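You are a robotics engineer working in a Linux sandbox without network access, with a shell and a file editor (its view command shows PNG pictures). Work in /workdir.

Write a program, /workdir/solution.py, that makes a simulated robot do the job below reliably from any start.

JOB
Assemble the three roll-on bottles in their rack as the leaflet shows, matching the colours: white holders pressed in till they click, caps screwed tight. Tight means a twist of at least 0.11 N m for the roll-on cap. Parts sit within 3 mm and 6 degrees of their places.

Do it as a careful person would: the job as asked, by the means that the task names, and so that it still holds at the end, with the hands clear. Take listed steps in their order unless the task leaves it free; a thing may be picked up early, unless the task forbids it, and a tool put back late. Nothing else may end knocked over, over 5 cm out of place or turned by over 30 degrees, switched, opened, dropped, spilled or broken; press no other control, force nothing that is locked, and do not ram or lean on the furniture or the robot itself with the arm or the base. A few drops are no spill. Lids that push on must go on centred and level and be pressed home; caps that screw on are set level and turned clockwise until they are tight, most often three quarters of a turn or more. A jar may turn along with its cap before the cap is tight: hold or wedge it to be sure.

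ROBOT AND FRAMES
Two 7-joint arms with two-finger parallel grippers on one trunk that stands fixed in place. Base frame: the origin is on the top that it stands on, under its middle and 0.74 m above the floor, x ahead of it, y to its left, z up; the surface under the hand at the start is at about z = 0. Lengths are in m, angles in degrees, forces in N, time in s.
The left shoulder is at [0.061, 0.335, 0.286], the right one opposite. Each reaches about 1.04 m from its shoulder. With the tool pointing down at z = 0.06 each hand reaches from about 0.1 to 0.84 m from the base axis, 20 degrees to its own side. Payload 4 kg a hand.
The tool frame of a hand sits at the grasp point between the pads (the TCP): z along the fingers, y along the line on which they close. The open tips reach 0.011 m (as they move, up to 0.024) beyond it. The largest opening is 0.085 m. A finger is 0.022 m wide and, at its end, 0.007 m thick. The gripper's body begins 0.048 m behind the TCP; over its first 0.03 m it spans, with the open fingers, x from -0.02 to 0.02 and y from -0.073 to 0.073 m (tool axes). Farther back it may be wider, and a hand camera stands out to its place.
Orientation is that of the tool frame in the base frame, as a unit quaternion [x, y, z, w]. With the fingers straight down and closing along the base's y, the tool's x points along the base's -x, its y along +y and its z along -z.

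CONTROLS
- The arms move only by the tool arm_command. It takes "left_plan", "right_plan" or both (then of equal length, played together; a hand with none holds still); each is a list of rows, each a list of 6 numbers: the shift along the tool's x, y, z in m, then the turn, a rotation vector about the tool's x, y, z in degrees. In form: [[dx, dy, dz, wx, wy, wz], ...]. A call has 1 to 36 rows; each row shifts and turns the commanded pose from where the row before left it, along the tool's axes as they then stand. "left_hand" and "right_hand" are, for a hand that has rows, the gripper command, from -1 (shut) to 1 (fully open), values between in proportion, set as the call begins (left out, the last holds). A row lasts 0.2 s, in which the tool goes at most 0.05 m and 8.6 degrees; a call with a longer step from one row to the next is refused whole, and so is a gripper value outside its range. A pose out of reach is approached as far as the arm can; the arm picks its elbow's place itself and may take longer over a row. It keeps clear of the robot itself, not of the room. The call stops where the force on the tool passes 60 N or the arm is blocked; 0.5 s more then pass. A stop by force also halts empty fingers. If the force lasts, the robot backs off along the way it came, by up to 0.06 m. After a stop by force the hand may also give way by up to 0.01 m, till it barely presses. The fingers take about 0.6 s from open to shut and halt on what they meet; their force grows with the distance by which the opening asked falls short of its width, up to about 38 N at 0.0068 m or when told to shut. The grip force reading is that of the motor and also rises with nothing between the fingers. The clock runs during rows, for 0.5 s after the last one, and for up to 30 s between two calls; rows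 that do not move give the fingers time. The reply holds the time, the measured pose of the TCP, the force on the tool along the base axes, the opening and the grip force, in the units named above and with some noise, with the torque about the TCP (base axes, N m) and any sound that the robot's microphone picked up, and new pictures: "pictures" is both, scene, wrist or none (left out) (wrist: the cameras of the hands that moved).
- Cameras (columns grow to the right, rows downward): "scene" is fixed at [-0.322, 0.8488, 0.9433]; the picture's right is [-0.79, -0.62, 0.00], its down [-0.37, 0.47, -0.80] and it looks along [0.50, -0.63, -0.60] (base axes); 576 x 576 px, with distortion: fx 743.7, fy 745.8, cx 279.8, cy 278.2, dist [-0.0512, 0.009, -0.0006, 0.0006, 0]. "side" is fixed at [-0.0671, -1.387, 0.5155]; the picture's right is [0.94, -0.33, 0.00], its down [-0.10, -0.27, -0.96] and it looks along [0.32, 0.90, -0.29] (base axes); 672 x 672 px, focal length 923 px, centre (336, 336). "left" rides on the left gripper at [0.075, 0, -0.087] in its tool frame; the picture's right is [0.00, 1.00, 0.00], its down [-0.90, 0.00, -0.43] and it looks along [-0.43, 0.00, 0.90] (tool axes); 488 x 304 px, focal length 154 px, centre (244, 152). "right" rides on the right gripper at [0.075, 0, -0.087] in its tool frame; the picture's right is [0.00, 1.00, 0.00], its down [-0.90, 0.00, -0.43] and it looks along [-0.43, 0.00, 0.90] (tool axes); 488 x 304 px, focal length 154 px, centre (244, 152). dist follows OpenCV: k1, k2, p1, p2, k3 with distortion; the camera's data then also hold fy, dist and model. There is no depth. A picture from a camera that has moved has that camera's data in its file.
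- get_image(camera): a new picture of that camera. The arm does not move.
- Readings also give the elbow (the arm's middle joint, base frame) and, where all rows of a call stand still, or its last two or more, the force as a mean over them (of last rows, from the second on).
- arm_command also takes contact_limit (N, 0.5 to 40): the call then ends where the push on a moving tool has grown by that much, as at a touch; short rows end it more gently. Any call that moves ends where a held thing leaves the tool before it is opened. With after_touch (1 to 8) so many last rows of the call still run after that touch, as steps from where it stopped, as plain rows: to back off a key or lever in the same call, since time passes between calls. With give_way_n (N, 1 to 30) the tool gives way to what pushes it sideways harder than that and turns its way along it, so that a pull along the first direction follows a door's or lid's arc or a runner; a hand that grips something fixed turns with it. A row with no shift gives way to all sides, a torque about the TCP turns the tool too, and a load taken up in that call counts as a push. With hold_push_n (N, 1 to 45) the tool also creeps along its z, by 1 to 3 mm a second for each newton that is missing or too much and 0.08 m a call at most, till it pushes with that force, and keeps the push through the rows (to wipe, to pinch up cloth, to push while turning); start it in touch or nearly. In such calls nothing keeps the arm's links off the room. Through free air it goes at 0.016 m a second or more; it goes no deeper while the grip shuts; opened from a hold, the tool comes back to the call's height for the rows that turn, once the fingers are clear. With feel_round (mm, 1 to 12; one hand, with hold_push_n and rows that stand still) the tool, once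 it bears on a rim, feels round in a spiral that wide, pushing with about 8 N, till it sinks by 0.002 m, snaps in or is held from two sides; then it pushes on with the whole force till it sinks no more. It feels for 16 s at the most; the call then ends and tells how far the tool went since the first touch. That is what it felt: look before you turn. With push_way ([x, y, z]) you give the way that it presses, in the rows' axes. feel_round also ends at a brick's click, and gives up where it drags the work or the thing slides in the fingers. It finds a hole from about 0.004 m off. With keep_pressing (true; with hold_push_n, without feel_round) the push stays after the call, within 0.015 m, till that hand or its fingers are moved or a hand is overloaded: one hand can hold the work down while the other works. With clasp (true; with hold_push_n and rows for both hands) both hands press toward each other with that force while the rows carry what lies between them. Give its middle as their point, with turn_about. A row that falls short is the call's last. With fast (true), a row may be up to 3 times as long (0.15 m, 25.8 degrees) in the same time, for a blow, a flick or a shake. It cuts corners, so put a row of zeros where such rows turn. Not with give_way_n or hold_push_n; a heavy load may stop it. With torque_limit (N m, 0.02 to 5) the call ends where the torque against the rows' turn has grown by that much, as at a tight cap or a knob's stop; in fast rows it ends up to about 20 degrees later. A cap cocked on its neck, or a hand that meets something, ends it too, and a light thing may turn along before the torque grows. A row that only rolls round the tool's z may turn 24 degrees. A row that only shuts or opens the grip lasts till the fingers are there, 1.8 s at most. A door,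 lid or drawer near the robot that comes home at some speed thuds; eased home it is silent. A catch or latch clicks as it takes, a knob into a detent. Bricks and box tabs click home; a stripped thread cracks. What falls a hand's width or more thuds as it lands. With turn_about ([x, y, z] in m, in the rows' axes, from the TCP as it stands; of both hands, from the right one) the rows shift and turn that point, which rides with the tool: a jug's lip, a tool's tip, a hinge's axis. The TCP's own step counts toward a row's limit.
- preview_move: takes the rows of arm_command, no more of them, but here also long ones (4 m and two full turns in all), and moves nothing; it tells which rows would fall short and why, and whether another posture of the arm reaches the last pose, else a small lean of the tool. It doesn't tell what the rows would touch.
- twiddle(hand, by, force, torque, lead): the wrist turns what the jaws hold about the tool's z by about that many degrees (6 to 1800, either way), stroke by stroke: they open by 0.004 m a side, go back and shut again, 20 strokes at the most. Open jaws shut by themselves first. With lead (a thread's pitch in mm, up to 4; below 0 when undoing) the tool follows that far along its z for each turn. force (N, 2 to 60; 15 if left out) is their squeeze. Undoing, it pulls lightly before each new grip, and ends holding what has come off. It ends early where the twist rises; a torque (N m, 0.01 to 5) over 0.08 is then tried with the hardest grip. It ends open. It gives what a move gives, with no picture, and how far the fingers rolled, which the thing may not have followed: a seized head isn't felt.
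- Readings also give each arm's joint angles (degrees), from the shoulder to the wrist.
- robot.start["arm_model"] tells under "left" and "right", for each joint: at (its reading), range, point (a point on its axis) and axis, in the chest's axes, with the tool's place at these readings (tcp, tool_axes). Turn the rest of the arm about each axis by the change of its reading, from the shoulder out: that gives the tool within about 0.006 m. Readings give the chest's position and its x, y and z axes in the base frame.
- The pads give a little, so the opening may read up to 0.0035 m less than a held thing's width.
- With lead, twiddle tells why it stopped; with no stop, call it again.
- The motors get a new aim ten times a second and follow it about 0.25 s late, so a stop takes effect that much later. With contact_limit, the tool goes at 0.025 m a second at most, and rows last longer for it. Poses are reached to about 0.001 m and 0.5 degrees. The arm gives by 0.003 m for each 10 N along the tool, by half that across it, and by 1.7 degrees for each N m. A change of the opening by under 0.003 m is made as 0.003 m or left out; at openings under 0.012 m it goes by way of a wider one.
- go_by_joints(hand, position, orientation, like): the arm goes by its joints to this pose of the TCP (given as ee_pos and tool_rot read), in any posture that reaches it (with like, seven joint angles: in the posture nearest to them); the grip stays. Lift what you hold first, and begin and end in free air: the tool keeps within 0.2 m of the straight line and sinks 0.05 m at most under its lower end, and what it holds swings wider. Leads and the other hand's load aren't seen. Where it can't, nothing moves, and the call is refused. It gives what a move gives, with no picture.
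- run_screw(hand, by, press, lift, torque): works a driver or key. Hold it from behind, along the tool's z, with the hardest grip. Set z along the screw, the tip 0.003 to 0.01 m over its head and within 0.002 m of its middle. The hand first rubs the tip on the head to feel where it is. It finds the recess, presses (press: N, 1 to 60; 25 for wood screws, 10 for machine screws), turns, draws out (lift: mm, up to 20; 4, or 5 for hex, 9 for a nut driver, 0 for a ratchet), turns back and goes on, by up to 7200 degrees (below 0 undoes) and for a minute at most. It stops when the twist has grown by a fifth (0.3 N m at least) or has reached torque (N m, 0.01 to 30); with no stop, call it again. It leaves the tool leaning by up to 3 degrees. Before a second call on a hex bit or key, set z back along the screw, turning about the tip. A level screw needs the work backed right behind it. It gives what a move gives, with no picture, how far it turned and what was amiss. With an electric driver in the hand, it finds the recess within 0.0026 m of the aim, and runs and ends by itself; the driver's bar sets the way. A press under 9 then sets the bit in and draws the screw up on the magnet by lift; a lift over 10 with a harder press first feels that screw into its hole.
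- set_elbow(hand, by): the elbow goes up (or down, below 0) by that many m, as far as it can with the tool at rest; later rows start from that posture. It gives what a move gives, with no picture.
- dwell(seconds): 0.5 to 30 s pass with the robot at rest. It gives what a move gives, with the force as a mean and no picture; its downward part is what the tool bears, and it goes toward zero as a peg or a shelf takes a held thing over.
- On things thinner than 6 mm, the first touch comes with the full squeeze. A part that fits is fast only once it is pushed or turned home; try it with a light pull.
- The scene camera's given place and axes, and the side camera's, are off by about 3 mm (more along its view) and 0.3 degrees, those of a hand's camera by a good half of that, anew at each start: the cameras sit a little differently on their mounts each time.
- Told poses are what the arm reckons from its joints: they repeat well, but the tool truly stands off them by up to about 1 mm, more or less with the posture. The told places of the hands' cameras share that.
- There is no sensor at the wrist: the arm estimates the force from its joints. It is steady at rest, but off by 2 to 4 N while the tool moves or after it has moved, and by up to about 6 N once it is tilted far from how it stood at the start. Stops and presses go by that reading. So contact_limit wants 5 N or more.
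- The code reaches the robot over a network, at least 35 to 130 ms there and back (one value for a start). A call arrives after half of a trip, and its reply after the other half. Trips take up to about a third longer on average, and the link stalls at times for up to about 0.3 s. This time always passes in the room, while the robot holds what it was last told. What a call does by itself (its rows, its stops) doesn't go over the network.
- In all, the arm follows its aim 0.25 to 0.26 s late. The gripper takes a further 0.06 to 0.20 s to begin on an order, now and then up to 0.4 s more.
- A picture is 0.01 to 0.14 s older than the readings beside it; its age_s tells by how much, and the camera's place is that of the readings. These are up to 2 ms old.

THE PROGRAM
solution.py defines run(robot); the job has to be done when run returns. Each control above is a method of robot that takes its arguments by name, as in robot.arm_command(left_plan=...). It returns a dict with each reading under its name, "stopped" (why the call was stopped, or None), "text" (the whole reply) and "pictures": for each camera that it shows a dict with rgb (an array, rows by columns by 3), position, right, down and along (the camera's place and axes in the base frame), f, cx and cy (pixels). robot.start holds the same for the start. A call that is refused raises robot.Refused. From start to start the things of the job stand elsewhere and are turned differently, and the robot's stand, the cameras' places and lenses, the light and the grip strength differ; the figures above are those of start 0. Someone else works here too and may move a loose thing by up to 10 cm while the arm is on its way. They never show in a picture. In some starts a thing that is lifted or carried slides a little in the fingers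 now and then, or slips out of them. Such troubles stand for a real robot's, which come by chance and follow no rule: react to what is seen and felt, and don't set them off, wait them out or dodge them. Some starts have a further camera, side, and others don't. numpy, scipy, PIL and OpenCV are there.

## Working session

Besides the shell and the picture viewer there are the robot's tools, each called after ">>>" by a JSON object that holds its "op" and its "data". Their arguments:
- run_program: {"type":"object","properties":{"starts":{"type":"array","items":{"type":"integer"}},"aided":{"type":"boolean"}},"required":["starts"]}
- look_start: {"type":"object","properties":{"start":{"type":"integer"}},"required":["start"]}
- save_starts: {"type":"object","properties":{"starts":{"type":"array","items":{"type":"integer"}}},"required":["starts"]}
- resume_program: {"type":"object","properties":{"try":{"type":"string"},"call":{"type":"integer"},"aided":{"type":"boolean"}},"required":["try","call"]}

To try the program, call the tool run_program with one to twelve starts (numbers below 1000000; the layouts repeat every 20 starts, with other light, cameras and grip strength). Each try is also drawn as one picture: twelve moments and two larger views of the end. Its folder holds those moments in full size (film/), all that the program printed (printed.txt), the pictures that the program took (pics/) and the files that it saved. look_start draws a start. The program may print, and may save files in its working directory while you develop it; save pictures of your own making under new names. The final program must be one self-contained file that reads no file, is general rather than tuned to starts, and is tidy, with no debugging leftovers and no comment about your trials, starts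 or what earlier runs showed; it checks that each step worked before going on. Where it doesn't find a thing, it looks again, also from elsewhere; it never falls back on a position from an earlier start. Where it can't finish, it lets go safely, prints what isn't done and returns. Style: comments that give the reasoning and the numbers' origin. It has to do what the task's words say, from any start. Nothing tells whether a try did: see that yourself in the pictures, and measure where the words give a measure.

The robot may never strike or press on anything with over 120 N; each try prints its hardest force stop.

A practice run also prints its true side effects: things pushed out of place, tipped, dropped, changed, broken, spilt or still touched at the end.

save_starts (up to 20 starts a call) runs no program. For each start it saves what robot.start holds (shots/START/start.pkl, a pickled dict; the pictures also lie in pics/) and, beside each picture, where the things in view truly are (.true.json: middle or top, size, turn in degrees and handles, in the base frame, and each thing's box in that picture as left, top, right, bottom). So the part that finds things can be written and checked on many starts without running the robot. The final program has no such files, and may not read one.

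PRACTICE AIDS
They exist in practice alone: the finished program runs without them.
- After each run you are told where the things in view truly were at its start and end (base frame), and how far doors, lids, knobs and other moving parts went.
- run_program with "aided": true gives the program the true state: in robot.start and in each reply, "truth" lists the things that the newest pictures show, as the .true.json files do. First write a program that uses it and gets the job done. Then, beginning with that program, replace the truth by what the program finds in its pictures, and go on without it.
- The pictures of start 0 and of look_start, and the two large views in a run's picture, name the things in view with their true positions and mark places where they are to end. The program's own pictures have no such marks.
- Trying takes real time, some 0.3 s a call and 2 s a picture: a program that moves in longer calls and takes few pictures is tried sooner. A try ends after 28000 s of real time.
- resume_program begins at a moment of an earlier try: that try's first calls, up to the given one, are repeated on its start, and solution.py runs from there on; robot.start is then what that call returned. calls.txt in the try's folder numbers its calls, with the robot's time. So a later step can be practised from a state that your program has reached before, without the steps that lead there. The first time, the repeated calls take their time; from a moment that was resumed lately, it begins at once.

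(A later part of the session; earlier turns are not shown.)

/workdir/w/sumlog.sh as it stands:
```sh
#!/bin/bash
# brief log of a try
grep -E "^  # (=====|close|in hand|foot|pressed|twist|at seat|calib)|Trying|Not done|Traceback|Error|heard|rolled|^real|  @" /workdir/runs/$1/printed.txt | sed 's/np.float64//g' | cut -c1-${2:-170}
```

>>> {"op": "run_program", "data": {"starts": [2,3,4,5], "aided": true}}

```text
start 2: the program ran to its end; ended at 658 s after 322 calls; force stops 0; side effects: none; picture: runs/016_start2/film.png
truly, at the start (base frame, m): capping rack middle [0.194, -0.018, 0.015], turned -97.0 degrees; roll-on bottle middle [0.48, 0.29, 0.04], turned -118.0 degrees; roller ball middle [0.3, -0.407, 0.013], turned -90.0 degrees; roll-on bottle middle [0.446, 0.226, 0.04], turned -118.0 degrees; roller ball middle [0.3, -0.263, 0.013], turned -90.0 degrees; roll-on bottle middle [0.514, 0.353, 0.04], turned -118.0 degrees; roller ball middle [0.3, -0.335, 0.013], turned -90.0 degrees; ball holder middle [0.408, 0.41, 0.015], turned -118.0 degrees; roll-on cap middle [0.42, -0.263, 0.023], turned -90.0 degrees; ball holder middle [0.374, 0.347, 0.015], turned -118.0 degrees; roll-on cap middle [0.42, -0.335, 0.023], turned -90.0 degrees; ball holder middle [0.34, 0.283, 0.015], turned -118.0 degrees; roll-on cap middle [0.42, -0.407, 0.023], turned -90.0 degrees; roll-on leaflet middle [0.616, -0.379, 0.133], turned -92.0 degrees; second roll-on tray middle [0.36, -0.335, 0.006], turned -90.0 degrees; first roll-on tray middle [0.427, 0.318, 0.006], turned -118.0 degrees
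truly, at the end (base frame, m): capping rack middle [0.194, -0.018, 0.015], turned -99.0 degrees; roll-on bottle middle [0.212, 0.046, 0.045], turned 170.0 degrees; roller ball middle [0.211, 0.046, 0.089], turned 72.0 degrees; roll-on bottle middle [0.202, -0.019, 0.045], turned -101.0 degrees; roller ball middle [0.202, -0.019, 0.089], turned 48.0 degrees; roll-on bottle middle [0.191, -0.085, 0.045], turned -101.0 degrees; roller ball middle [0.192, -0.084, 0.089], turned 56.0 degrees; ball holder middle [0.202, -0.019, 0.081], turned 1.0 degrees; roll-on cap middle [0.212, 0.046, 0.084], turned 140.0 degrees; ball holder middle [0.212, 0.046, 0.081], turned 16.0 degrees; roll-on cap middle [0.202, -0.019, 0.084], turned -41.0 degrees; ball holder middle [0.191, -0.085, 0.081], turned 90.0 degrees; roll-on cap middle [0.191, -0.085, 0.084], turned -41.0 degrees; second roll-on tray middle [0.36, -0.335, 0.006], turned -90.0 degrees; first roll-on tray middle [0.427, 0.318, 0.006], turned -118.0 degrees; roll-on leaflet middle [0.616, -0.379, 0.133], turned -92.0 degrees
-22  27 -57] 
  @ roll-on cap [0.42, -0.407, 0.023] tool [ 0.1 -0.2 20. ] tilt 0 yaw -90.0
    [view 92 right]
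  # in hand [-0.7847  0.2245] 1.0
      593.6 r [191.9 -84.  156.1] h142.1 l0.1 w30.8 g35.1 F[-1.8, 1.0, 0.0] T0.08 q[ 33  12 -33 128  10  42  70] 
  @ roll-on cap [0.192, -0.084, 0.136] tool [-0.1  0.  20.1] tilt 0 yaw 142.0
    [view 93 right]
  # in hand [-0.7941 -0.1362] 0.83
  # rack [ 0.3752 -0.3888  0.    ] -0.76 1.0 242
      594.8 r [191.8 -84.  140.5] h141.6 l0.2 w30.8 g35.3 F[-2.7, 0.6, 1.1] T0.05 q[ 35  14 -32 130  12  39  67] 
      595.8 r [192.3 -84.4 136.8] h141.5 l0.2 w30.8 g35.2 F[-2.1, 1.0, 1.1] T0.1 q[ 35  15 -31 130  13  38  66] 
      596.8 r [192.6 -84.4 133.9] h141.5 l0.2 w30.8 g34.8 F[-1.8, 1.2, 0.6] T0.05 q[ 35  15 -31 130  13  37  66] 
  # lined up [ 0.4969 -0.1735 -0.0979]
      598.8 r [191.7 -84.4 108. ] h141.6 l0.1 w30.8 g35.0 F[-2.2, -0.5, 3.0] T0.01 q[ 38  19 -29 132  17  32  61] stopped in row 1 (right hand): the force on the tool changed by as much as was asked; the commanded pose now lies on the row's line, as far along as the tool got
  # foot 0.07000213599870807
      600.4 r [192.4 -84.4 107.6] h111.8 l0.2 w30.8 g35.1 F[-4.0, -0.2, 3.8] T0.03 q[ 45  18 -21 132  12  31  37] 
      645.3 r [191.5 -84.3 103.7] h10.0 l0.6 w45.9 g0.1 F[-1.0, -0.4, 0.8] T0.1 q[ 70  17  10 134  -5  29 -46] fingers rolled: 521.0 | strokes: 5 | stopped: the twist at the wrist rose to the torque asked for
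      647.0 r [191.5 -84.3 103.7] h10.0 l0.6 w30.8 g35.4 F[-0.9, -0.4, 1.0] T0.12 q[ 70  17  10 134  -5  29 -46] 
      648.4 r [191.6 -84.3 103.7] h7.7 l0.6 w30.8 g35.7 F[-1.8, 0.4, 0.4] T-0.01 q[ 71  17  11 134  -5  29 -48] 
      649.9 r [191.3 -84.3 103.7] h5.6 l0.5 w30.8 g35.7 F[-2.5, -0.4, 0.1] T0.53 q[ 71  17  11 134  -6  29 -50] 
      651.5 r [191.3 -84.3 103.7] h5.0 l0.5 w42.8 g0.0 F[-2.2, -0.2, -0.2] T0.15 q[ 71  17  11 134  -6  29 -50] 
  # twist 0.38
      652.7 r [191.7 -84.2 142.1] h5.0 l0.5 w42.8 g0.0 F[-1.4, -0.6, 0.4] T-0.12 q[ 73  11  12 131  -3  38 -53] 
    [view 94 right]
  # rack [0.307 0.752 0.   ] -0.43 1.0 20
  # at seat cap [([-0.7, 0.5, 0.1], 0.63), ([-0.1, 0.6, 1.2], 0.62), ([-0.2, 0.7, 10.9], 0.2)]
      656.2 r [ 298.4 -430.4  361.1] h19.8 l0.2 w85.1 g0.0 F[-2.9, 0.9, 0.1] T0.09 q[ 60 -23  56 105  19  89  13] 
      658.3 r [ 299.1 -429.8  360.5] h19.8 l0.2 w85.1 g0.0 F[-2.2, 0.7, -0.1] T0.06 q[ 22 -11  36 104   7  84  33] right hand out of reach, approached as far as the arm can: row 1
real 1234 cpu 23

start 3: the program ran to its end; ended at 322 s after 198 calls; force stops 0; side effects: none; picture: runs/016_start3/film.png
truly, at the start (base frame, m): capping rack middle [0.173, 0.017, 0.015], turned -60.0 degrees; roll-on bottle middle [0.411, 0.336, 0.04], turned -76.0 degrees; roller ball middle [0.24, -0.415, 0.013], turned -91.0 degrees; roll-on bottle middle [0.429, 0.266, 0.04], turned -76.0 degrees; roller ball middle [0.243, -0.271, 0.013], turned -91.0 degrees; roll-on bottle middle [0.394, 0.406, 0.04], turned -76.0 degrees; roller ball middle [0.241, -0.343, 0.013], turned -91.0 degrees; ball holder middle [0.278, 0.377, 0.015], turned -76.0 degrees; roll-on cap middle [0.363, -0.273, 0.023], turned -91.0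 degrees; ball holder middle [0.295, 0.307, 0.015], turned -76.0 degrees; roll-on cap middle [0.361, -0.345, 0.023], turned -91.0 degrees; ball holder middle [0.312, 0.238, 0.015], turned -76.0 degrees; roll-on cap middle [0.36, -0.417, 0.023], turned -91.0 degrees; roll-on leaflet middle [0.568, -0.4, 0.133], turned -91.0 degrees; second roll-on tray middle [0.301, -0.344, 0.006], turned -91.0 degrees; first roll-on tray middle [0.353, 0.322, 0.006], turned -76.0 degrees
truly, at the end (base frame, m): capping rack middle [0.173, 0.017, 0.015], turned -60.0 degrees; roll-on bottle middle [0.409, 0.336, 0.04], turned -77.0 degrees; roller ball middle [0.24, -0.415, 0.013], turned -91.0 degrees; roll-on bottle middle [0.429, 0.266, 0.04], turned -76.0 degrees; roller ball middle [0.243, -0.271, 0.013], turned -91.0 degrees; roll-on bottle middle [0.394, 0.406, 0.04], turned -76.0 degrees; roller ball middle [0.241, -0.343, 0.013], turned -91.0 degrees; ball holder middle [0.278, 0.377, 0.015], turned -76.0 degrees; roll-on cap middle [0.363, -0.273, 0.023], turned -91.0 degrees; ball holder middle [0.295, 0.307, 0.015], turned -76.0 degrees; roll-on cap middle [0.361, -0.345, 0.023], turned -91.0 degrees; ball holder middle [0.312, 0.238, 0.015], turned -76.0 degrees; roll-on cap middle [0.36, -0.417, 0.023], turned -91.0 degrees; first roll-on tray middle [0.353, 0.322, 0.006], turned -76.0 degrees; mould side board middle [0.21, 0.411, -0.16], turned 0.0 degrees; wooden clamp bar middle [0.21, 0.336, -0.176], turned 0.0 degrees
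32.1 g32.9 F[-1.0, 0.0, 0.4] T0.06 q[176 -20  94 131  26  50  49] left hand out of reach, approached as far as the arm can: row 1 (row 1: joint 1 at its end (1 is at the shoulder); short by 0.039 m and 1.0 degrees)
      309.1 l [157.4  86.8 176.1] h212.4 l0.6 w32.1 g33.1 F[0.9, 0.3, -0.2] T-0.09 q[175 -21  92 131  28  51  47] left hand out of reach, approached as far as the arm can: row 1 (row 1: joint 1 at its end (1 is at the shoulder); short by 0.026 m and 1.0 degrees)
      309.8 l [158.   85.9 174.9] h212.4 l0.6 w32.1 g33.7 F[-0.2, 1.6, 0.0] T-0.03 q[176 -22  92 131  29  51  46] left hand out of reach, approached as far as the arm can: row 1 (row 1: joint 1 at its end (1 is at the shoulder); short by 0.027 m and 1.0 degrees)
      310.6 l [158.1  85.9 174.5] h212.4 l0.6 w32.1 g33.8 F[-0.1, 1.6, 0.0] T-0.03 q[176 -22  93 131  29  51  46] left hand out of reach, approached as far as the arm can: row 1 (row 1: joint 1 at its end (1 is at the shoulder); short by 0.039 m and 1.0 degrees)
      311.3 l [158.2  86.1 173.3] h212.4 l0.6 w32.1 g33.4 F[-1.2, 0.2, -0.2] T0.02 q[176 -21  94 132  28  50  48] left hand out of reach, approached as far as the arm can: row 1 (row 1: joint 1 at its end (1 is at the shoulder); short by 0.027 m and 1.0 degrees)
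  # lined up [10.2642  6.9257 80.1016]
      312.1 l [158.6  85.3 172. ] h212.4 l1.2 w32.1 g32.6 F[-1.6, 0.3, -0.1] T0.02 q[175 -20  95 132  27  48  49] left hand out of reach, approached as far as the arm can: row 1 (row 1: joint 1 at its end (1 is at the shoulder); short by 0.035 m and 1.0 degrees)
  # foot 0.11280162741210377
Trying again: the bottle caught on the pocket's rim.
  @ roll-on bottle [0.158, 0.084, 0.147] tool [ 1.  -0.3 25. ] tilt 1 yaw -148.0
    [view 51 left]
      315.9 l [408.6 336.2  89.5] h-76.5 l0.2 w32.1 g32.8 F[0.0, 0.0, 0.7] T-0.01 q[135 -39 122 124  49  45  31] 
      318.1 l [408.7 336.   89.7] h-76.5 l0.3 w32.1 g32.7 F[-0.2, -0.5, 1.1] T0.02 q[164 -26 166 123  12  32  69] left hand out of reach, approached as far as the arm can: row 1
      320.1 l [408.3 336.8  64.2] h-76.5 l0.2 w32.1 g33.1 F[-1.4, 0.5, 1.9] T0.09 q[163 -30 164 124  17  28  65] stopped in row 1 (left hand): the force on the tool changed by as much as was asked; the commanded pose now lies on the row's line, as far along as the tool got
      321.7 l [408.6 336.8  64.1] h-76.5 l0.2 w44.0 g0.0 F[-0.5, 0.4, 1.2] T0.09 q[163 -30 164 124  17  28  65] 
Not done: 6 tries at the pink bottle's bottle failed.
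real 508 cpu 16

start 4: the program ran to its end; ended at 334 s after 198 calls; force stops 0; side effects: none; picture: runs/016_start4/film.png
truly, at the start (base frame, m): capping rack middle [0.195, 0.052, 0.015], turned 113.0 degrees; roll-on bottle middle [0.43, 0.382, 0.04], turned -75.0 degrees; roller ball middle [0.247, -0.391, 0.013], turned -90.0 degrees; roll-on bottle middle [0.449, 0.312, 0.04], turned -75.0 degrees; roller ball middle [0.248, -0.247, 0.013], turned -90.0 degrees; roll-on bottle middle [0.411, 0.451, 0.04], turned -75.0 degrees; roller ball middle [0.248, -0.319, 0.013], turned -90.0 degrees; ball holder middle [0.295, 0.419, 0.015], turned -75.0 degrees; roll-on cap middle [0.368, -0.248, 0.023], turned -90.0 degrees; ball holder middle [0.314, 0.35, 0.015], turned -75.0 degrees; roll-on cap middle [0.368, -0.32, 0.023], turned -90.0 degrees; ball holder middle [0.333, 0.28, 0.015], turned -75.0 degrees; roll-on cap middle [0.367, -0.392, 0.023], turned -90.0 degrees; roll-on leaflet middle [0.56, -0.33, 0.133], turned -90.0 degrees; second roll-on tray middle [0.308, -0.32, 0.006], turned -90.0 degrees; first roll-on tray middle [0.372, 0.366, 0.006], turned -75.0 degrees
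truly, at the end (base frame, m): capping rack middle [0.195, 0.052, 0.015], turned 113.0 degrees; roll-on bottle middle [0.425, 0.383, 0.04], turned -73.0 degrees; roller ball middle [0.247, -0.391, 0.013], turned -90.0 degrees; roll-on bottle middle [0.449, 0.312, 0.04], turned -75.0 degrees; roller ball middle [0.248, -0.247, 0.013], turned -90.0 degrees; roll-on bottle middle [0.411, 0.451, 0.04], turned -75.0 degrees; roller ball middle [0.248, -0.319, 0.013], turned -90.0 degrees; ball holder middle [0.295, 0.419, 0.015], turned -75.0 degrees; roll-on cap middle [0.368, -0.248, 0.023], turned -90.0 degrees; ball holder middle [0.314, 0.35, 0.015], turned -75.0 degrees; roll-on cap middle [0.368, -0.32, 0.023], turned -90.0 degrees; ball holder middle [0.333, 0.28, 0.015], turned -75.0 degrees; roll-on cap middle [0.367, -0.392, 0.023], turned -90.0 degrees; first roll-on tray middle [0.372, 0.366, 0.006], turned -75.0 degrees; second roll-on tray middle [0.308, -0.32, 0.006], turned -90.0 degrees; roll-on leaflet middle [0.56, -0.33, 0.133], turned -90.0 degrees
 -140] left hand out of reach, approached as far as the arm can: row 1 (row 1: joint 1 at its end (1 is at the shoulder); short by 0.037 m and 5.0 degrees)
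      320.1 l [255.9  57.4 177.1] h38.8 l0.7 w32.0 g33.2 F[-0.4, 0.2, -1.6] T0.14 q[ 175  -39   95  120   44   64 -140] left hand out of reach, approached as far as the arm can: row 1 (row 1: joint 1 at its end (1 is at the shoulder); short by 0.038 m and 5.0 degrees)
      320.9 l [256.4  56.4 177.2] h38.8 l0.7 w32.0 g33.1 F[-0.2, 0.3, -1.1] T0.1 q[ 175  -39   95  120   44   64 -140] left hand out of reach, approached as far as the arm can: row 1 (row 1: joint 1 at its end (1 is at the shoulder); short by 0.038 m and 5.0 degrees)
      321.7 l [257.2  55.1 176.2] h38.8 l1.2 w32.0 g32.9 F[-0.1, 0.3, -0.7] T0.01 q[ 175  -39   95  120   44   63 -141] left hand out of reach, approached as far as the arm can: row 1 (row 1: joint 1 at its end (1 is at the shoulder); short by 0.037 m and 5.0 degrees)
      322.5 l [257.7  54.1 176.1] h38.8 l1.2 w32.0 g33.1 F[-0.5, -0.3, 0.0] T-0.01 q[ 175  -39   95  120   44   63 -141] left hand out of reach, approached as far as the arm can: row 1 (row 1: joint 1 at its end (1 is at the shoulder); short by 0.038 m and 5.0 degrees)
  # lined up [43.9227 65.5587 82.9023]
      323.3 l [257.7  53.5 175.3] h38.8 l1.6 w32.0 g33.6 F[-0.5, 0.4, -1.1] T-0.1 q[ 175  -39   95  120   45   63 -141] left hand out of reach, approached as far as the arm can: row 1 (row 1: joint 1 at its end (1 is at the shoulder); short by 0.033 m and 4.0 degrees)
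  # foot 0.11610226039800281
Trying again: the bottle caught on the pocket's rim.
  @ roll-on bottle [0.258, 0.053, 0.151] tool [ 0.2 -0.  24.3] tilt 2 yaw -142.0
    [view 51 left]
      327.3 l [428.  382.6  88.9] h106.7 l0.2 w32.0 g33.8 F[0.9, -0.1, -1.1] T0.03 q[ 125  -48  112  120   57   55 -153] 
      329.9 l [427.9 381.9  89.8] h106.7 l0.1 w32.0 g33.0 F[0.6, 0.7, -1.5] T0.05 q[ 158  -28  166  119   12   34 -107] left hand out of reach, approached as far as the arm can: row 1
      332.0 l [425.8 383.5  64.4] h107.2 l0.2 w32.0 g33.0 F[-1.1, 0.6, 0.3] T0.03 q[ 156  -32  164  120   17   30 -112] stopped in row 1 (left hand): the force on the tool changed by as much as was asked; the commanded pose now lies on the row's line, as far along as the tool got
      333.6 l [425.8 383.5  64.4] h107.2 l0.2 w44.0 g0.0 F[-0.3, 0.5, -0.2] T0.04 q[ 156  -32  164  120   17   30 -112] 
Not done: 6 tries at the pink bottle's bottle failed.
real 491 cpu 17

start 5: the program ran to its end; ended at 258 s after 149 calls; force stops 0; side effects: none; picture: runs/016_start5/film.png
truly, at the start (base frame, m): capping rack middle [0.178, 0.035, 0.015], turned -93.0 degrees; roll-on bottle middle [0.388, 0.443, 0.04], turned -99.0 degrees; roller ball middle [0.236, -0.306, 0.013], turned -91.0 degrees; roll-on bottle middle [0.377, 0.372, 0.04], turned -99.0 degrees; roller ball middle [0.239, -0.163, 0.013], turned -91.0 degrees; roll-on bottle middle [0.399, 0.514, 0.04], turned -99.0 degrees; roller ball middle [0.237, -0.234, 0.013], turned -91.0 degrees; ball holder middle [0.281, 0.533, 0.015], turned -99.0 degrees; roll-on cap middle [0.359, -0.165, 0.023], turned -91.0 degrees; ball holder middle [0.269, 0.462, 0.015], turned -99.0 degrees; roll-on cap middle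 [0.357, -0.237, 0.023], turned -91.0 degrees; ball holder middle [0.258, 0.391, 0.015], turned -99.0 degrees; roll-on cap middle [0.355, -0.309, 0.023], turned -91.0 degrees; second roll-on tray middle [0.297, -0.236, 0.006], turned -91.0 degrees; first roll-on tray middle [0.329, 0.453, 0.006], turned -99.0 degrees; roll-on leaflet middle [0.567, -0.316, 0.133], turned -90.0 degrees
truly, at the end (base frame, m): capping rack middle [0.178, 0.035, 0.015], turned -93.0 degrees; roll-on bottle middle [0.189, 0.101, 0.045], turned -3.0 degrees; roller ball middle [0.236, -0.306, 0.013], turned -91.0 degrees; roll-on bottle middle [0.322, 0.37, 0.021], turned -68.0 degrees; roller ball middle [0.239, -0.163, 0.013], turned -91.0 degrees; roll-on bottle middle [0.399, 0.514, 0.04], turned -99.0 degrees; roller ball middle [0.237, -0.234, 0.013], turned -91.0 degrees; ball holder middle [0.281, 0.533, 0.015], turned -99.0 degrees; roll-on cap middle [0.359, -0.165, 0.023], turned -91.0 degrees; ball holder middle [0.269, 0.462, 0.015], turned -99.0 degrees; roll-on cap middle [0.357, -0.237, 0.023], turned -91.0 degrees; ball holder middle [0.258, 0.391, 0.015], turned -99.0 degrees; roll-on cap middle [0.355, -0.309, 0.023], turned -91.0 degrees; first roll-on tray middle [0.329, 0.453, 0.006], turned -99.0 degrees; small parcel middle [0.15, 0.9, 0.16], turned 0.0 degrees; roll-on leaflet middle [0.567, -0.316, 0.133], turned -90.0 degrees
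, 0.37, 0.021] tool [  51.6 -211.1  248.5] tilt 90 yaw -68.0
    [view 62 left]
  # survey [('green cap', [0.3577, -0.2373, 0.0055], 1.0), ('pink ball', [0.2355, -0.3081, 0.0033], 1.0), ('pink cap', [0.3592, -0.1647, 0.0057], 1.0), ('violet cap', [0.3563, -0.3123, 0.0029], 1.0), ('green ball', [0.2387, -0.1635, 0.0033], 1.0), ('violet ball', [0.2369, -0.236, 0.0032], 1.0), ('violet bottle', [0.3986, 0.517, 0.0041], 0.97), ('white holder', [0.2802, 0.5331, 0.0075], 0.85), ('white holder', [0.2577, 0.3903, 0.0078], 0.84), ('white holder', [0.2686, 0.4623, 0.007], 0.83), ('green cap', [0.3436, 0.3764, 0.0057], 0.57)]
      247.8 l [421.2  69.7 270.4] h0.0 l0.1 w85.1 g0.0 F[1.2, -1.2, 0.4] T0.16 q[ 28  21 -11  88   4  72 -39] 
  @ roll-on bottle [0.322, 0.37, 0.021] tool [ -98.7 -300.3  249.6] tilt 90 yaw -68.0
    [view 63 left]
      249.8 l [419.9 229.7 270.1] h0.0 l0.1 w85.1 g0.1 F[2.1, -0.8, 0.1] T-0.02 q[ 10  12  -6 101   1  68 -17] 
  @ roll-on bottle [0.322, 0.37, 0.021] tool [ -97.9 -140.8  248.8] tilt 90 yaw -68.0
    [view 64 left]
  # survey [('green cap', [0.3574, -0.2392, 0.0043], 1.0), ('green ball', [0.2385, -0.1642, 0.0045], 1.0), ('pink ball', [0.2353, -0.3085, 0.004], 1.0), ('violet cap', [0.3559, -0.311, 0.0058], 1.0), ('violet ball', [0.2364, -0.2365, 0.0035], 1.0), ('pink cap', [0.3601, -0.1645, 0.0066], 0.99), ('violet bottle', [0.3983, 0.5154, 0.0058], 0.79), ('white holder', [0.2781, 0.5363, 0.0044], 0.68), ('white holder', [0.2511, 0.3983, -0.0002], 0.63), ('green cap', [0.3401, 0.3766, 0.0041], 0.61), ('white holder', [0.2671, 0.4647, 0.005], 0.59)]
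      254.6 l [270. 420. 270.] h0.0 l0.1 w85.1 g0.0 F[1.5, -0.8, 0.8] T0.06 q[ -9  -9  12 122   2  67  20] 
  @ roll-on bottle [0.322, 0.37, 0.021] tool [ 52.   49.5 249.1] tilt 90 yaw -68.0
    [view 65 left]
      256.4 l [270.3 580.5 270.3] h0.0 l0.1 w85.1 g0.0 F[1.6, -1.2, -1.6] T0.11 q[-22   5  31 109  -3  67  54] 
  @ roll-on bottle [0.322, 0.37, 0.021] tool [ 51.7 210.  249.7] tilt 90 yaw -68.0
    [view 66 left]
  # survey [('white holder', [0.2806, 0.5338, 0.0077], 0.92), ('white holder', [0.2689, 0.4629, 0.007], 0.89), ('violet bottle', [0.3989, 0.5152, 0.0049], 0.83), ('white holder', [0.2573, 0.3917, 0.0049], 0.82), ('green cap', [0.3405, 0.3775, 0.0018], 0.61)]
Trying again: no green bottle is to be seen.
  @ roll-on bottle [0.322, 0.37, 0.021] tool [ 51.7 210.  249.7] tilt 90 yaw -68.0
    [view 67 left]
Not done: 6 tries at the green bottle's bottle failed.
real 377 cpu 45
```

```bash
cd /workdir/w; f=/workdir/runs/016_start5/printed.txt; n=$(grep -n "===== bottle green" $f | head -1| cut -d: -f1); sed -n "$n,+26p" $f | cut -c1-330 | grep -v survey; echo; grep -E "^      [0-9]" /workdir/runs/016_start3/printed.txt | sed -n 1,34p | sed -E 's/ w[0-9.]+ g.*q\[/ q[/' | cut -c1-140
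```

```text
  # ===== bottle green
      107.1 l [350.2 281.  269.6] h0.0 l0.3 w85.1 g0.1 F[1.9, -0.6, 0.0] T0.05 q[ 20   1  11 113   0  66  -9] 
    [view 17 left]
      109.0 l [349.8 439.9 269.3] h0.2 l0.2 w85.1 g0.1 F[2.9, -1.5, 0.1] T0.01 q[  3   3  25 112  -1  66  22] 
    [view 18 left]
      114.0 l [376.1 372.9 123.5] h80.3 l0.2 w50.3 g0.0 F[0.2, -0.9, 2.0] T0.11 q[ 18  20  33 126 -17  38 -53] 
    [view 19 left]
  # close [0.3763 0.3721 0.005 ] [ 0.0091 -0.7594  0.    ] 0.3 0.97
      115.0 l [376.5 372.4 103.8] h80.8 l0.0 w50.3 g0.1 F[0.2, -0.9, 1.4] T0.05 q[ 16  22  31 127 -20  35 -51] 
      117.1 l [376.  371.7  64.4] h80.8 l0.2 w50.3 g0.0 F[-0.4, 0.2, 0.7] T0.18 q[ 11  28  25 130 -27  27 -46] 
      118.9 l [376.1 371.7  64.5] h80.8 l0.0 w31.8 g41.3 F[0.1, -0.2, 1.3] T0.17 q[ 11  28  25 130 -26  27 -46] 
  @ roll-on bottle [0.376, 0.372, 0.04] tool [ 0.3 -0.1 24.5] tilt 0 yaw -99.0
    [view 20 left]
  # in hand [-0.673   0.4817] 0.69
      120.2 l [376.5 371.7 175. ] h80.8 l0.3 w24.1 g0.0 F[1.0, -0.2, 0.4] T0.02 q[ 23  13  36 122 -10  48 -61] stopped in row 4 (left hand): the held thing left the tool; the commanded pose is now the measured one
Trying again: the left arm stopped on its way (stopped in row 4 (left hand): the held thing left the tool; the commanded pose is now the measured one).
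  @ roll-on bottle [0.322, 0.37, 0.021] tool [-11.1 -53.7 153.9] tilt 90 yaw -68.0
    [view 21 left]
  # ===== bottle green
      126.3 l [186.8  34.4 177.3] h267.1 l0.2 w24.4 g0.0 F[1.6, -0.5, -2.1] T0.13 q[ 59  12 -10 120   3  48  23] 
  @ roll-on bottle [0.322, 0.37, 0.021] tool [-342.5 -117.5  155.7] tilt 90 yaw -68.0
    [view 22 left]
  # rack [-0.1047  0.2526  0.    ] 0.03 1.0 144
  # at seat bottle [([0.0, 0.0, 0.0], 0.0), ([0.0, 0.0, 6.0], 0.0), ([0.0, 0.0, 12.0], 0.0)]
      129.6 l [350.1 280.3 270.3] h0.0 l0.2 w85.1 g0.0 F[1.2, -0.4, -0.2] T-0.02 q[ 28   0  18 113   0  66  -9] 
  @ roll-on bottle [0.322, 0.37, 0.021] tool [-27.6 -90.2 249.2] tilt 90 yaw -68.0

      1.0 r [ 496.5 -219.8  360.1] h179.9 l0.3 q[-21  30 -63  72  27  92 143] 
      6.8 r [ 299.8 -430.   360.1] h20.1 l0.3 q[-11  -8  10 104   2  84  41] 
      7.6 l [365.   91.9 360.2] h180.2 l0.3 q[ 21  11 -20  85   4  84 138] 
      13.2 l [300.1 430.1 360.1] h-20.0 l0.2 q[-10  -8  11 104   2  84  41] 
      17.0 r [231.3  41.  282.8] h-0.2 l0.3 q[ 34  20 -42  92  14  73 -79] 
      20.8 r [174.4  16.  119.5] h-48.2 l0.1 q[  53   26  -24  117   16   41 -136] 
      24.4 r [174.8  16.  120. ] h31.6 l0.3 q[ 37  32 -48 116  33  46 -73] 
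      26.4 r [174.8  16.1 120.2] h31.6 l0.2 q[ 61  24 -13 117   8  40 -48] right hand out of reach, approached as far as the arm can: row 1
      29.8 r [174.6  16.2 120.1] h111.9 l0.3 q[ 46  28 -35 117  24  42  16] 
      33.2 r [174.5  16.3 120.3] h191.9 l0.3 q[ 32  36 -57 116  40  50  80] 
      35.0 r [174.8  16.1 120.1] h191.9 l0.3 q[ 52  26 -26 117  17  41 103] right hand out of reach, approached as far as the arm can: row 1
      41.0 r [ 298. -430.  360.] h19.9 l0.0 q[ -4  -8  16 104   2  84  40] 
      44.3 l [230.2  39.2 281.1] h0.1 l0.4 q[ 21   9 -45 104   7  69 -68] 
      51.4 l [173.1  15.3 120.1] h169.7 l0.4 q[ 21  46 -77 121  54  60  64] 
      54.0 l [173.   15.3 120. ] h169.8 l0.2 q[ 53  22 -21 122  13  38 107] left hand out of reach, approached as far as the arm can: row 1
      57.4 l [172.9  15.1 120.2] h249.6 l0.1 q[ 70  20   0 123   0  37  40] 
      60.8 l [173.2  15.6 120.3] h-30.1 l0.1 q[ 86  21  21 123 -12  38 -28] 
      64.2 l [172.3  15.3 120.3] h49.4 l0.3 q[103  24  44 124 -26  41 -92] 
      67.8 l [350.2 279.9 270.8] h0.0 l0.3 q[ 75  -2  65 114   2  66 -10] 
      69.6 l [349.5 440.5 270.1] h-0.0 l0.2 q[ 82 -11  95 112  12  67   8] 
      74.3 l [412.2 335.7 123.5] h-76.2 l0.2 q[129 -41 109 121  49  55  29] 
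      76.7 l [412.6 336.4 123.4] h-76.1 l0.0 q[158 -23 158 120  13  39  67] left hand out of reach, approached as far as the arm can: row 1
      77.5 l [410.2 336.5 104. ] h-76.1 l0.2 q[157 -25 156 122  17  36  63] 
      79.6 l [410.5 336.5  64.2] h-76.1 l0.2 q[156 -32 154 124  27  30  54] 
      81.4 l [410.7 336.5  64.4] h-76.0 l0.2 q[156 -32 154 124  27  30  54] 
      85.8 l [159.3  86.8 176.4] h213.2 l0.4 q[175 -21  93 131  28  51  46] left hand out of reach, approached as far as the arm can: row 16
      86.6 l [159.4  86.9 176.5] h213.2 l0.4 q[175 -21  93 131  28  51  46] left hand out of reach, approached as far as the arm can: row 1
      87.5 l [159.2  87.  175.7] h213.2 l0.3 q[176 -20  94 131  27  50  48] left hand out of reach, approached as far as the arm can: row 1 
      88.2 l [159.3  87.1 175.7] h213.2 l0.3 q[176 -22  93 131  29  52  45] left hand out of reach, approached as far as the arm can: row 1 
      89.0 l [159.7  87.1 174.2] h213.0 l0.6 q[175 -22  92 132  29  51  45] left hand out of reach, approached as far as the arm can: row 1 
      89.8 l [160.3  86.3 173.9] h213.0 l0.6 q[176 -23  92 131  30  51  44] left hand out of reach, approached as far as the arm can: row 1 
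      90.5 l [160.1  86.4 172.7] h213.0 l0.7 q[176 -21  94 132  28  50  47] left hand out of reach, approached as far as the arm can: row 1 
      91.2 l [160.6  85.7 171.4] h213.0 l1.2 q[176 -20  95 132  28  49  48] left hand out of reach, approached as far as the arm can: row 1 
      95.1 l [410.4 336.5  88.5] h-75.8 l0.4 q[136 -39 122 123  48  45  31] 
```

```bash
cd /workdir/w; ./sumlog.sh 016_start2 150 | grep -v "@" | grep -vE "close|foot" | sed -E 's/^ +[0-9.]+ [lr] \[.*\] (heard|fingers)/\1/' | cut -c1-130
```

```text
  # calibration [ 0.1937 -0.0174  0.    ] -96.75278695684173 1.0 [ 0.0007 -0.0321 -0.1133] [-0.0716 -0.0114  0.0636]
  # calibration [ 0.1938 -0.0177  0.    ] -96.47265272662312 1.0 [ 0.002  -0.0314 -0.111 ] [-0.0838  0.122   0.0689]
  # ===== bottle pink
  # in hand [-1.0428  0.3125] 0.65
  # in hand [-1.2732  0.2601] 0.79
  # at seat bottle [([-0.2, 0.2, 0.5], 0.93), ([-0.9, 0.3, 2.0], 0.98), ([-0.2, -0.1, 4.4], 0.41)]
  # ===== bottle green
  # in hand [-0.5789  0.7903] 0.68
  # in hand [-0.7952  0.601 ] 0.73
  # at seat bottle [([-0.5, -0.3, -0.1], 0.92), ([-0.5, -1.1, 1.6], 0.95), ([0.1, -0.3, 5.1], 0.38)]
  # ===== bottle violet
  # in hand [-0.9504  0.3944] 0.76
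  # in hand [1.4529 3.7627] 0.65
Trying again: the violet bottle slid in the fingers.
  # ===== bottle violet
  # at seat bottle [([-0.7, 0.3, 0.0], 0.1), ([-1.0, -0.5, 3.4], 0.12), ([-0.5, 0.1, 11.6], 0.02)]
  # in hand [-0.8569  0.141 ] 0.73
  # in hand [-1.906  -0.0307] 0.79
  # in hand [-1.8077 -0.0559] 0.79
  # at seat bottle [([0.7, 0.1, 0.2], 0.8), ([0.6, -0.6, 1.6], 0.8), ([0.4, -1.0, 2.8], 0.76)]
  # ===== holder pink
  # in hand [-0.6186  0.5728] 0.86
  # in hand [-0.1554  0.5944] 0.47
  # pressed 15 0.1098 
heard: snap
  # pressed 22 0.1053 snap
  # at seat holder [([-0.2, -0.3, -0.6], 0.81), ([-0.9, -0.5, 0.6], 0.82), ([-0.1, 0.1, 11.5], 0.17)]
  # ===== holder green
  # in hand [-0.4424  0.8438] 0.8
  # in hand [-0.2814  0.9   ] 0.63
  # pressed 15 0.1095 
heard: snap
  # pressed 22 0.1059 snap
  # at seat holder [([-0.4, -0.9, 0.8], 0.89), ([-0.8, -1.1, 1.7], 0.91), ([-1.0, -0.3, 7.7], 0.2)]
  # ===== holder violet
  # in hand [-0.9071 -0.127 ] 0.74
  # in hand [-0.5338  0.3377] 0.56
  # pressed 15 0.1108 
  # pressed 22 0.1097 
heard: snap
  # pressed 30 0.1056 snap
  # at seat holder [([0.3, -0.5, -0.3], 0.78), ([-0.3, -0.7, 0.9], 0.79), ([-0.1, 0.0, 11.6], 0.17)]
  # ===== ball pink
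  # in hand [0.234 0.234] 0.83
  # in hand [-0.1747 -0.1747] 0.93
  # at seat ball [([0.1, 0.1, 1.5], 0.96), ([-0.7, 0.5, 3.3], 0.98), ([-1.4, 0.9, 5.2], 1.0)]
Trying again: the picture doesn't show the pink ball at home.
  # ===== ball pink
  # at seat ball [([-0.0, 0.1, 1.7], 0.88), ([-0.8, 0.5, 3.5], 0.94), ([-0.5, 0.4, 9.2], 0.22)]
  # at seat ball [([0.1, -0.3, 1.1], 1.0), ([-0.5, 0.2, 3.0], 1.0), ([-1.3, 0.7, 5.5], 0.86)]
  # ===== ball green
  # in hand [0.6929 0.6929] 1.0
  # in hand [0.135 0.135] 0.82
  # at seat ball [([0.3, -0.6, -0.1], 0.86), ([-0.2, -0.4, 3.7], 0.64), ([-1.0, 0.1, 6.3], 0.58)]
  # ===== ball violet
  # in hand [-0.0355 -0.0355] 1.0
  # in hand [-0.6685 -0.6685] 0.68
  # at seat ball [([0.1, -0.5, -0.2], 0.57), ([0.3, -0.0, 5.1], 0.43), ([-0.8, -0.0, 8.3], 0.42)]
  # ===== cap pink
  # in hand [ 3.1339 -3.2331] 0.63
  # in hand [ 1.6224 -2.0191] 0.53
fingers rolled: 510.0 | strokes: 5 | 
  # twist 0.19999999999999998
  # at seat cap [([0.9, -0.5, -0.6], 0.64), ([1.4, -0.5, 0.2], 0.65), ([0.7, -0.5, 10.5], 0.21)]
  # ===== cap green
  # in hand [-0.4799 -0.4841] 0.88
  # in hand [-0.7493 -0.3262] 0.69
fingers rolled: 501.0 | strokes: 5 | sto
  # twist 0.32
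  # at seat cap [([-0.5, -0.4, -1.0], 0.67), ([0.1, -0.3, -0.0], 0.68), ([0.2, 0.1, 10.6], 0.23)]
  # ===== cap violet
  # in hand [-0.7847  0.2245] 1.0
  # in hand [-0.7941 -0.1362] 0.83
fingers rolled: 521.0 | strokes: 5 | st
  # twist 0.38
  # at seat cap [([-0.7, 0.5, 0.1], 0.63), ([-0.1, 0.6, 1.2], 0.62), ([-0.2, 0.7, 10.9], 0.2)]
real 1234 cpu 23
```

```bash
cd /workdir/w; ls; wc -l src/*; cat build.sh; cat src/1_model.py
```

```text
base.py
build.sh
lib.py
m_left.png
m_right.png
m_scene_0.png
m_scene_12.png
m_scene_18.png
m_scene_6.png
m_side_0.png
m_side_12.png
m_side_18.png
m_side_6.png
meas.py
meas2.py
mont.py
mont.txt
sheet.py
src
src_v1
sumlog.sh
t1.py
t2.py
t3.py
t4.py
t5.py
t6.py
t7.py
vis0.py
z.png
z.py
z2.png
  172 src/1_model.py
  319 src/2_vision.py
  180 src/3_arm.py
  449 src/4_job.py
   45 src/dev.py
   18 src/exp.py
 1183 total
#!/bin/bash
cd /workdir/w/src; cat [0-9]*.py > /workdir/solution.py
[ -n "$1" ] && for f in "$@"; do cat $f.py >> /workdir/solution.py; done
python3 -m py_compile /workdir/solution.py && rm -rf /workdir/__pycache__
"""Assemble the three roll-on bottles in their rack.

The leaflet's steps are done in its order: bottles into the pockets of their colour, white
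holders pressed into the necks, balls into the holders, caps screwed on.  Everything is found
with the hand cameras, by fitting the outlines of the parts' known shapes to the pictures.

Lengths are in m and angles in degrees.  The parts' sizes were measured in close-up pictures.
"""
from dataclasses import dataclass, replace

import cv2
import numpy as np
from scipy.ndimage import map_coordinates
from scipy.optimize import least_squares
from scipy.spatial.transform import Rotation as Rot

UP = np.array([0.0, 0.0, 1.0])
HUES = {"pink": 352, "green": 122, "violet": 262}  # in the order of the rack's patches

# Heights above the table.
TRAY_FLOOR = 0.005
RACK_TOP = 0.030

# The rack, in its own frame: x along the row of pockets, each with its colour patch beside it.
RACK_SIZE = (0.200, 0.084)
PITCH = 0.066
POCKET_Y = 0.008
PATCH_Y, PATCH_SIZE = -0.027, (0.044, 0.018)

# The parts, each from the middle of its foot.
HEIGHT = {"bottle": 0.069, "holder": 0.020, "ball": 0.016, "cap": 0.036}
WIDTH = {"bottle": 0.032, "holder": 0.023, "ball": 0.016, "cap": 0.031}
SHOULDER, NECK_RADIUS, MOUTH_RADIUS = 0.055, 0.012, 0.009
STEM, STEM_RADIUS, CUP_RADIUS = 0.008, 0.0085, 0.0084
CAP_BAND = 0.004  # the gold band at the cap's open end doesn't show the cap's colour

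# The height of each part's foot when it is home, felt with the fingers.
HOME = {"bottle": 0.010, "holder": 0.071, "ball": 0.081, "cap": 0.066}


def wrap(angle, period=360):
    return (angle + period / 2) % period - period / 2


def turned(angle):
    return Rot.from_euler("z", angle, degrees=True)


def bearing(vector):
    return np.degrees(np.arctan2(vector[1], vector[0]))


def towards(angle):
    return turned(angle).apply([1.0, 0.0, 0.0])


def circle(radius, z):
    angles = np.linspace(0, 2 * np.pi, 48, endpoint=False)
    return np.c_[radius * np.cos(angles), radius * np.sin(angles), np.full(48, z)]


def cylinder(radius, low, high):
    return np.vstack([circle(radius, low), circle(radius, high)])


def rounded(radius, low, high, cut):
    """A cylinder whose upper edge is cut back."""
    return np.vstack([cylinder(radius, low, high - cut), circle(radius - cut, high)])


def rectangle(x, y, size, z):
    return np.array([[x + i * size[0] / 2, y + j * size[1] / 2, z] for i in (-1, 1) for j in (-1, 1)])


def bottle_body(low):
    """A square prism whose edges are rounded off, as if cut back by 0.8 mm."""
    cut = 0.0008
    full, less = WIDTH["bottle"], WIDTH["bottle"] - 2 * cut
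    sides = [rectangle(0, 0, size, z) for size in ((full, less), (less, full)) for z in (low + cut, SHOULDER - cut)]
    return np.vstack(sides + [rectangle(0, 0, (less, less), z) for z in (low, SHOULDER)])


def sphere(radius):
    latitudes = np.radians(np.arange(-85, 86, 10))
    return np.vstack([circle(radius * np.cos(a), radius * (1 + np.sin(a))) for a in latitudes])


@dataclass
class Outline:
    """Convex pieces whose joint outline shows as a fall of `signal` to `contrast` of its value."""
    signal: str
    contrast: float
    pieces: list


def outlines(kind, colour, seated=False):
    """What a camera sees of a thing, loose or in its seat; the first entry is its silhouette."""
    if kind == "rack":
        return [Outline(c, 0.4, [rectangle(PITCH * (i - 1), PATCH_Y, PATCH_SIZE, RACK_TOP)])
                for i, c in enumerate(HUES)]
    top, radius = HEIGHT[kind], WIDTH[kind] / 2
    if kind == "bottle":
        body = bottle_body(RACK_TOP - HOME[kind] if seated else 0)
        return [Outline(colour, 0.4, [body, rounded(NECK_RADIUS, SHOULDER, top, 0.001)]),
                Outline("dark", 0.85, [circle(MOUTH_RADIUS, top)])]
    if kind == "holder":
        stem = [] if seated else [cylinder(STEM_RADIUS, 0, STEM)]
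        return [Outline("white", 0.8, [rounded(radius, STEM, top, 0.0006)] + stem),
                Outline("dark", 0.8, [circle(CUP_RADIUS, top)])]
    if kind == "cap":
        return [Outline(colour, 0.4, [rounded(radius, CAP_BAND, top, 0.002)])]
    return [Outline(colour, 0.4, [sphere(radius)])]


@dataclass
class Pose:
    pos: np.ndarray
    rot: Rot

    def __call__(self, points):
        return self.rot.apply(np.array(points, float)) + self.pos

    def __mul__(self, other):
        return Pose(self(other.pos), self.rot * other.rot)

    def inv(self):
        return Pose(-self.rot.inv().apply(self.pos), self.rot.inv())

    def shifted(self, shift):
        return Pose(self.pos + shift, self.rot)

    @property
    def yaw(self):
        return bearing(self.rot.apply([1, 0, 0]))

    @property
    def axis(self):
        return self.rot.apply(UP)

    @property
    def tilt(self):
        return np.degrees(np.arccos(np.clip(self.axis[2], -1, 1)))


def upright(x, y, z, yaw=0.0):
    return Pose(np.array([x, y, z], float), turned(yaw))


@dataclass
class Thing:
    kind: str
    colour: str
    pose: Pose
    score: float = 0.0  # how well the pictures bear it out, 0 to 1

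    def __str__(self):
        return f"{self.colour} {self.kind}"

    @property
    def points(self):
        """Its surface, in its own frame."""
        return np.vstack(outlines(self.kind, self.colour)[0].pieces)

    @property
    def middle(self):
        return self.pose([0, 0, HEIGHT[self.kind] / 2])


class Trouble(Exception):
    """A step that did not work."""
```

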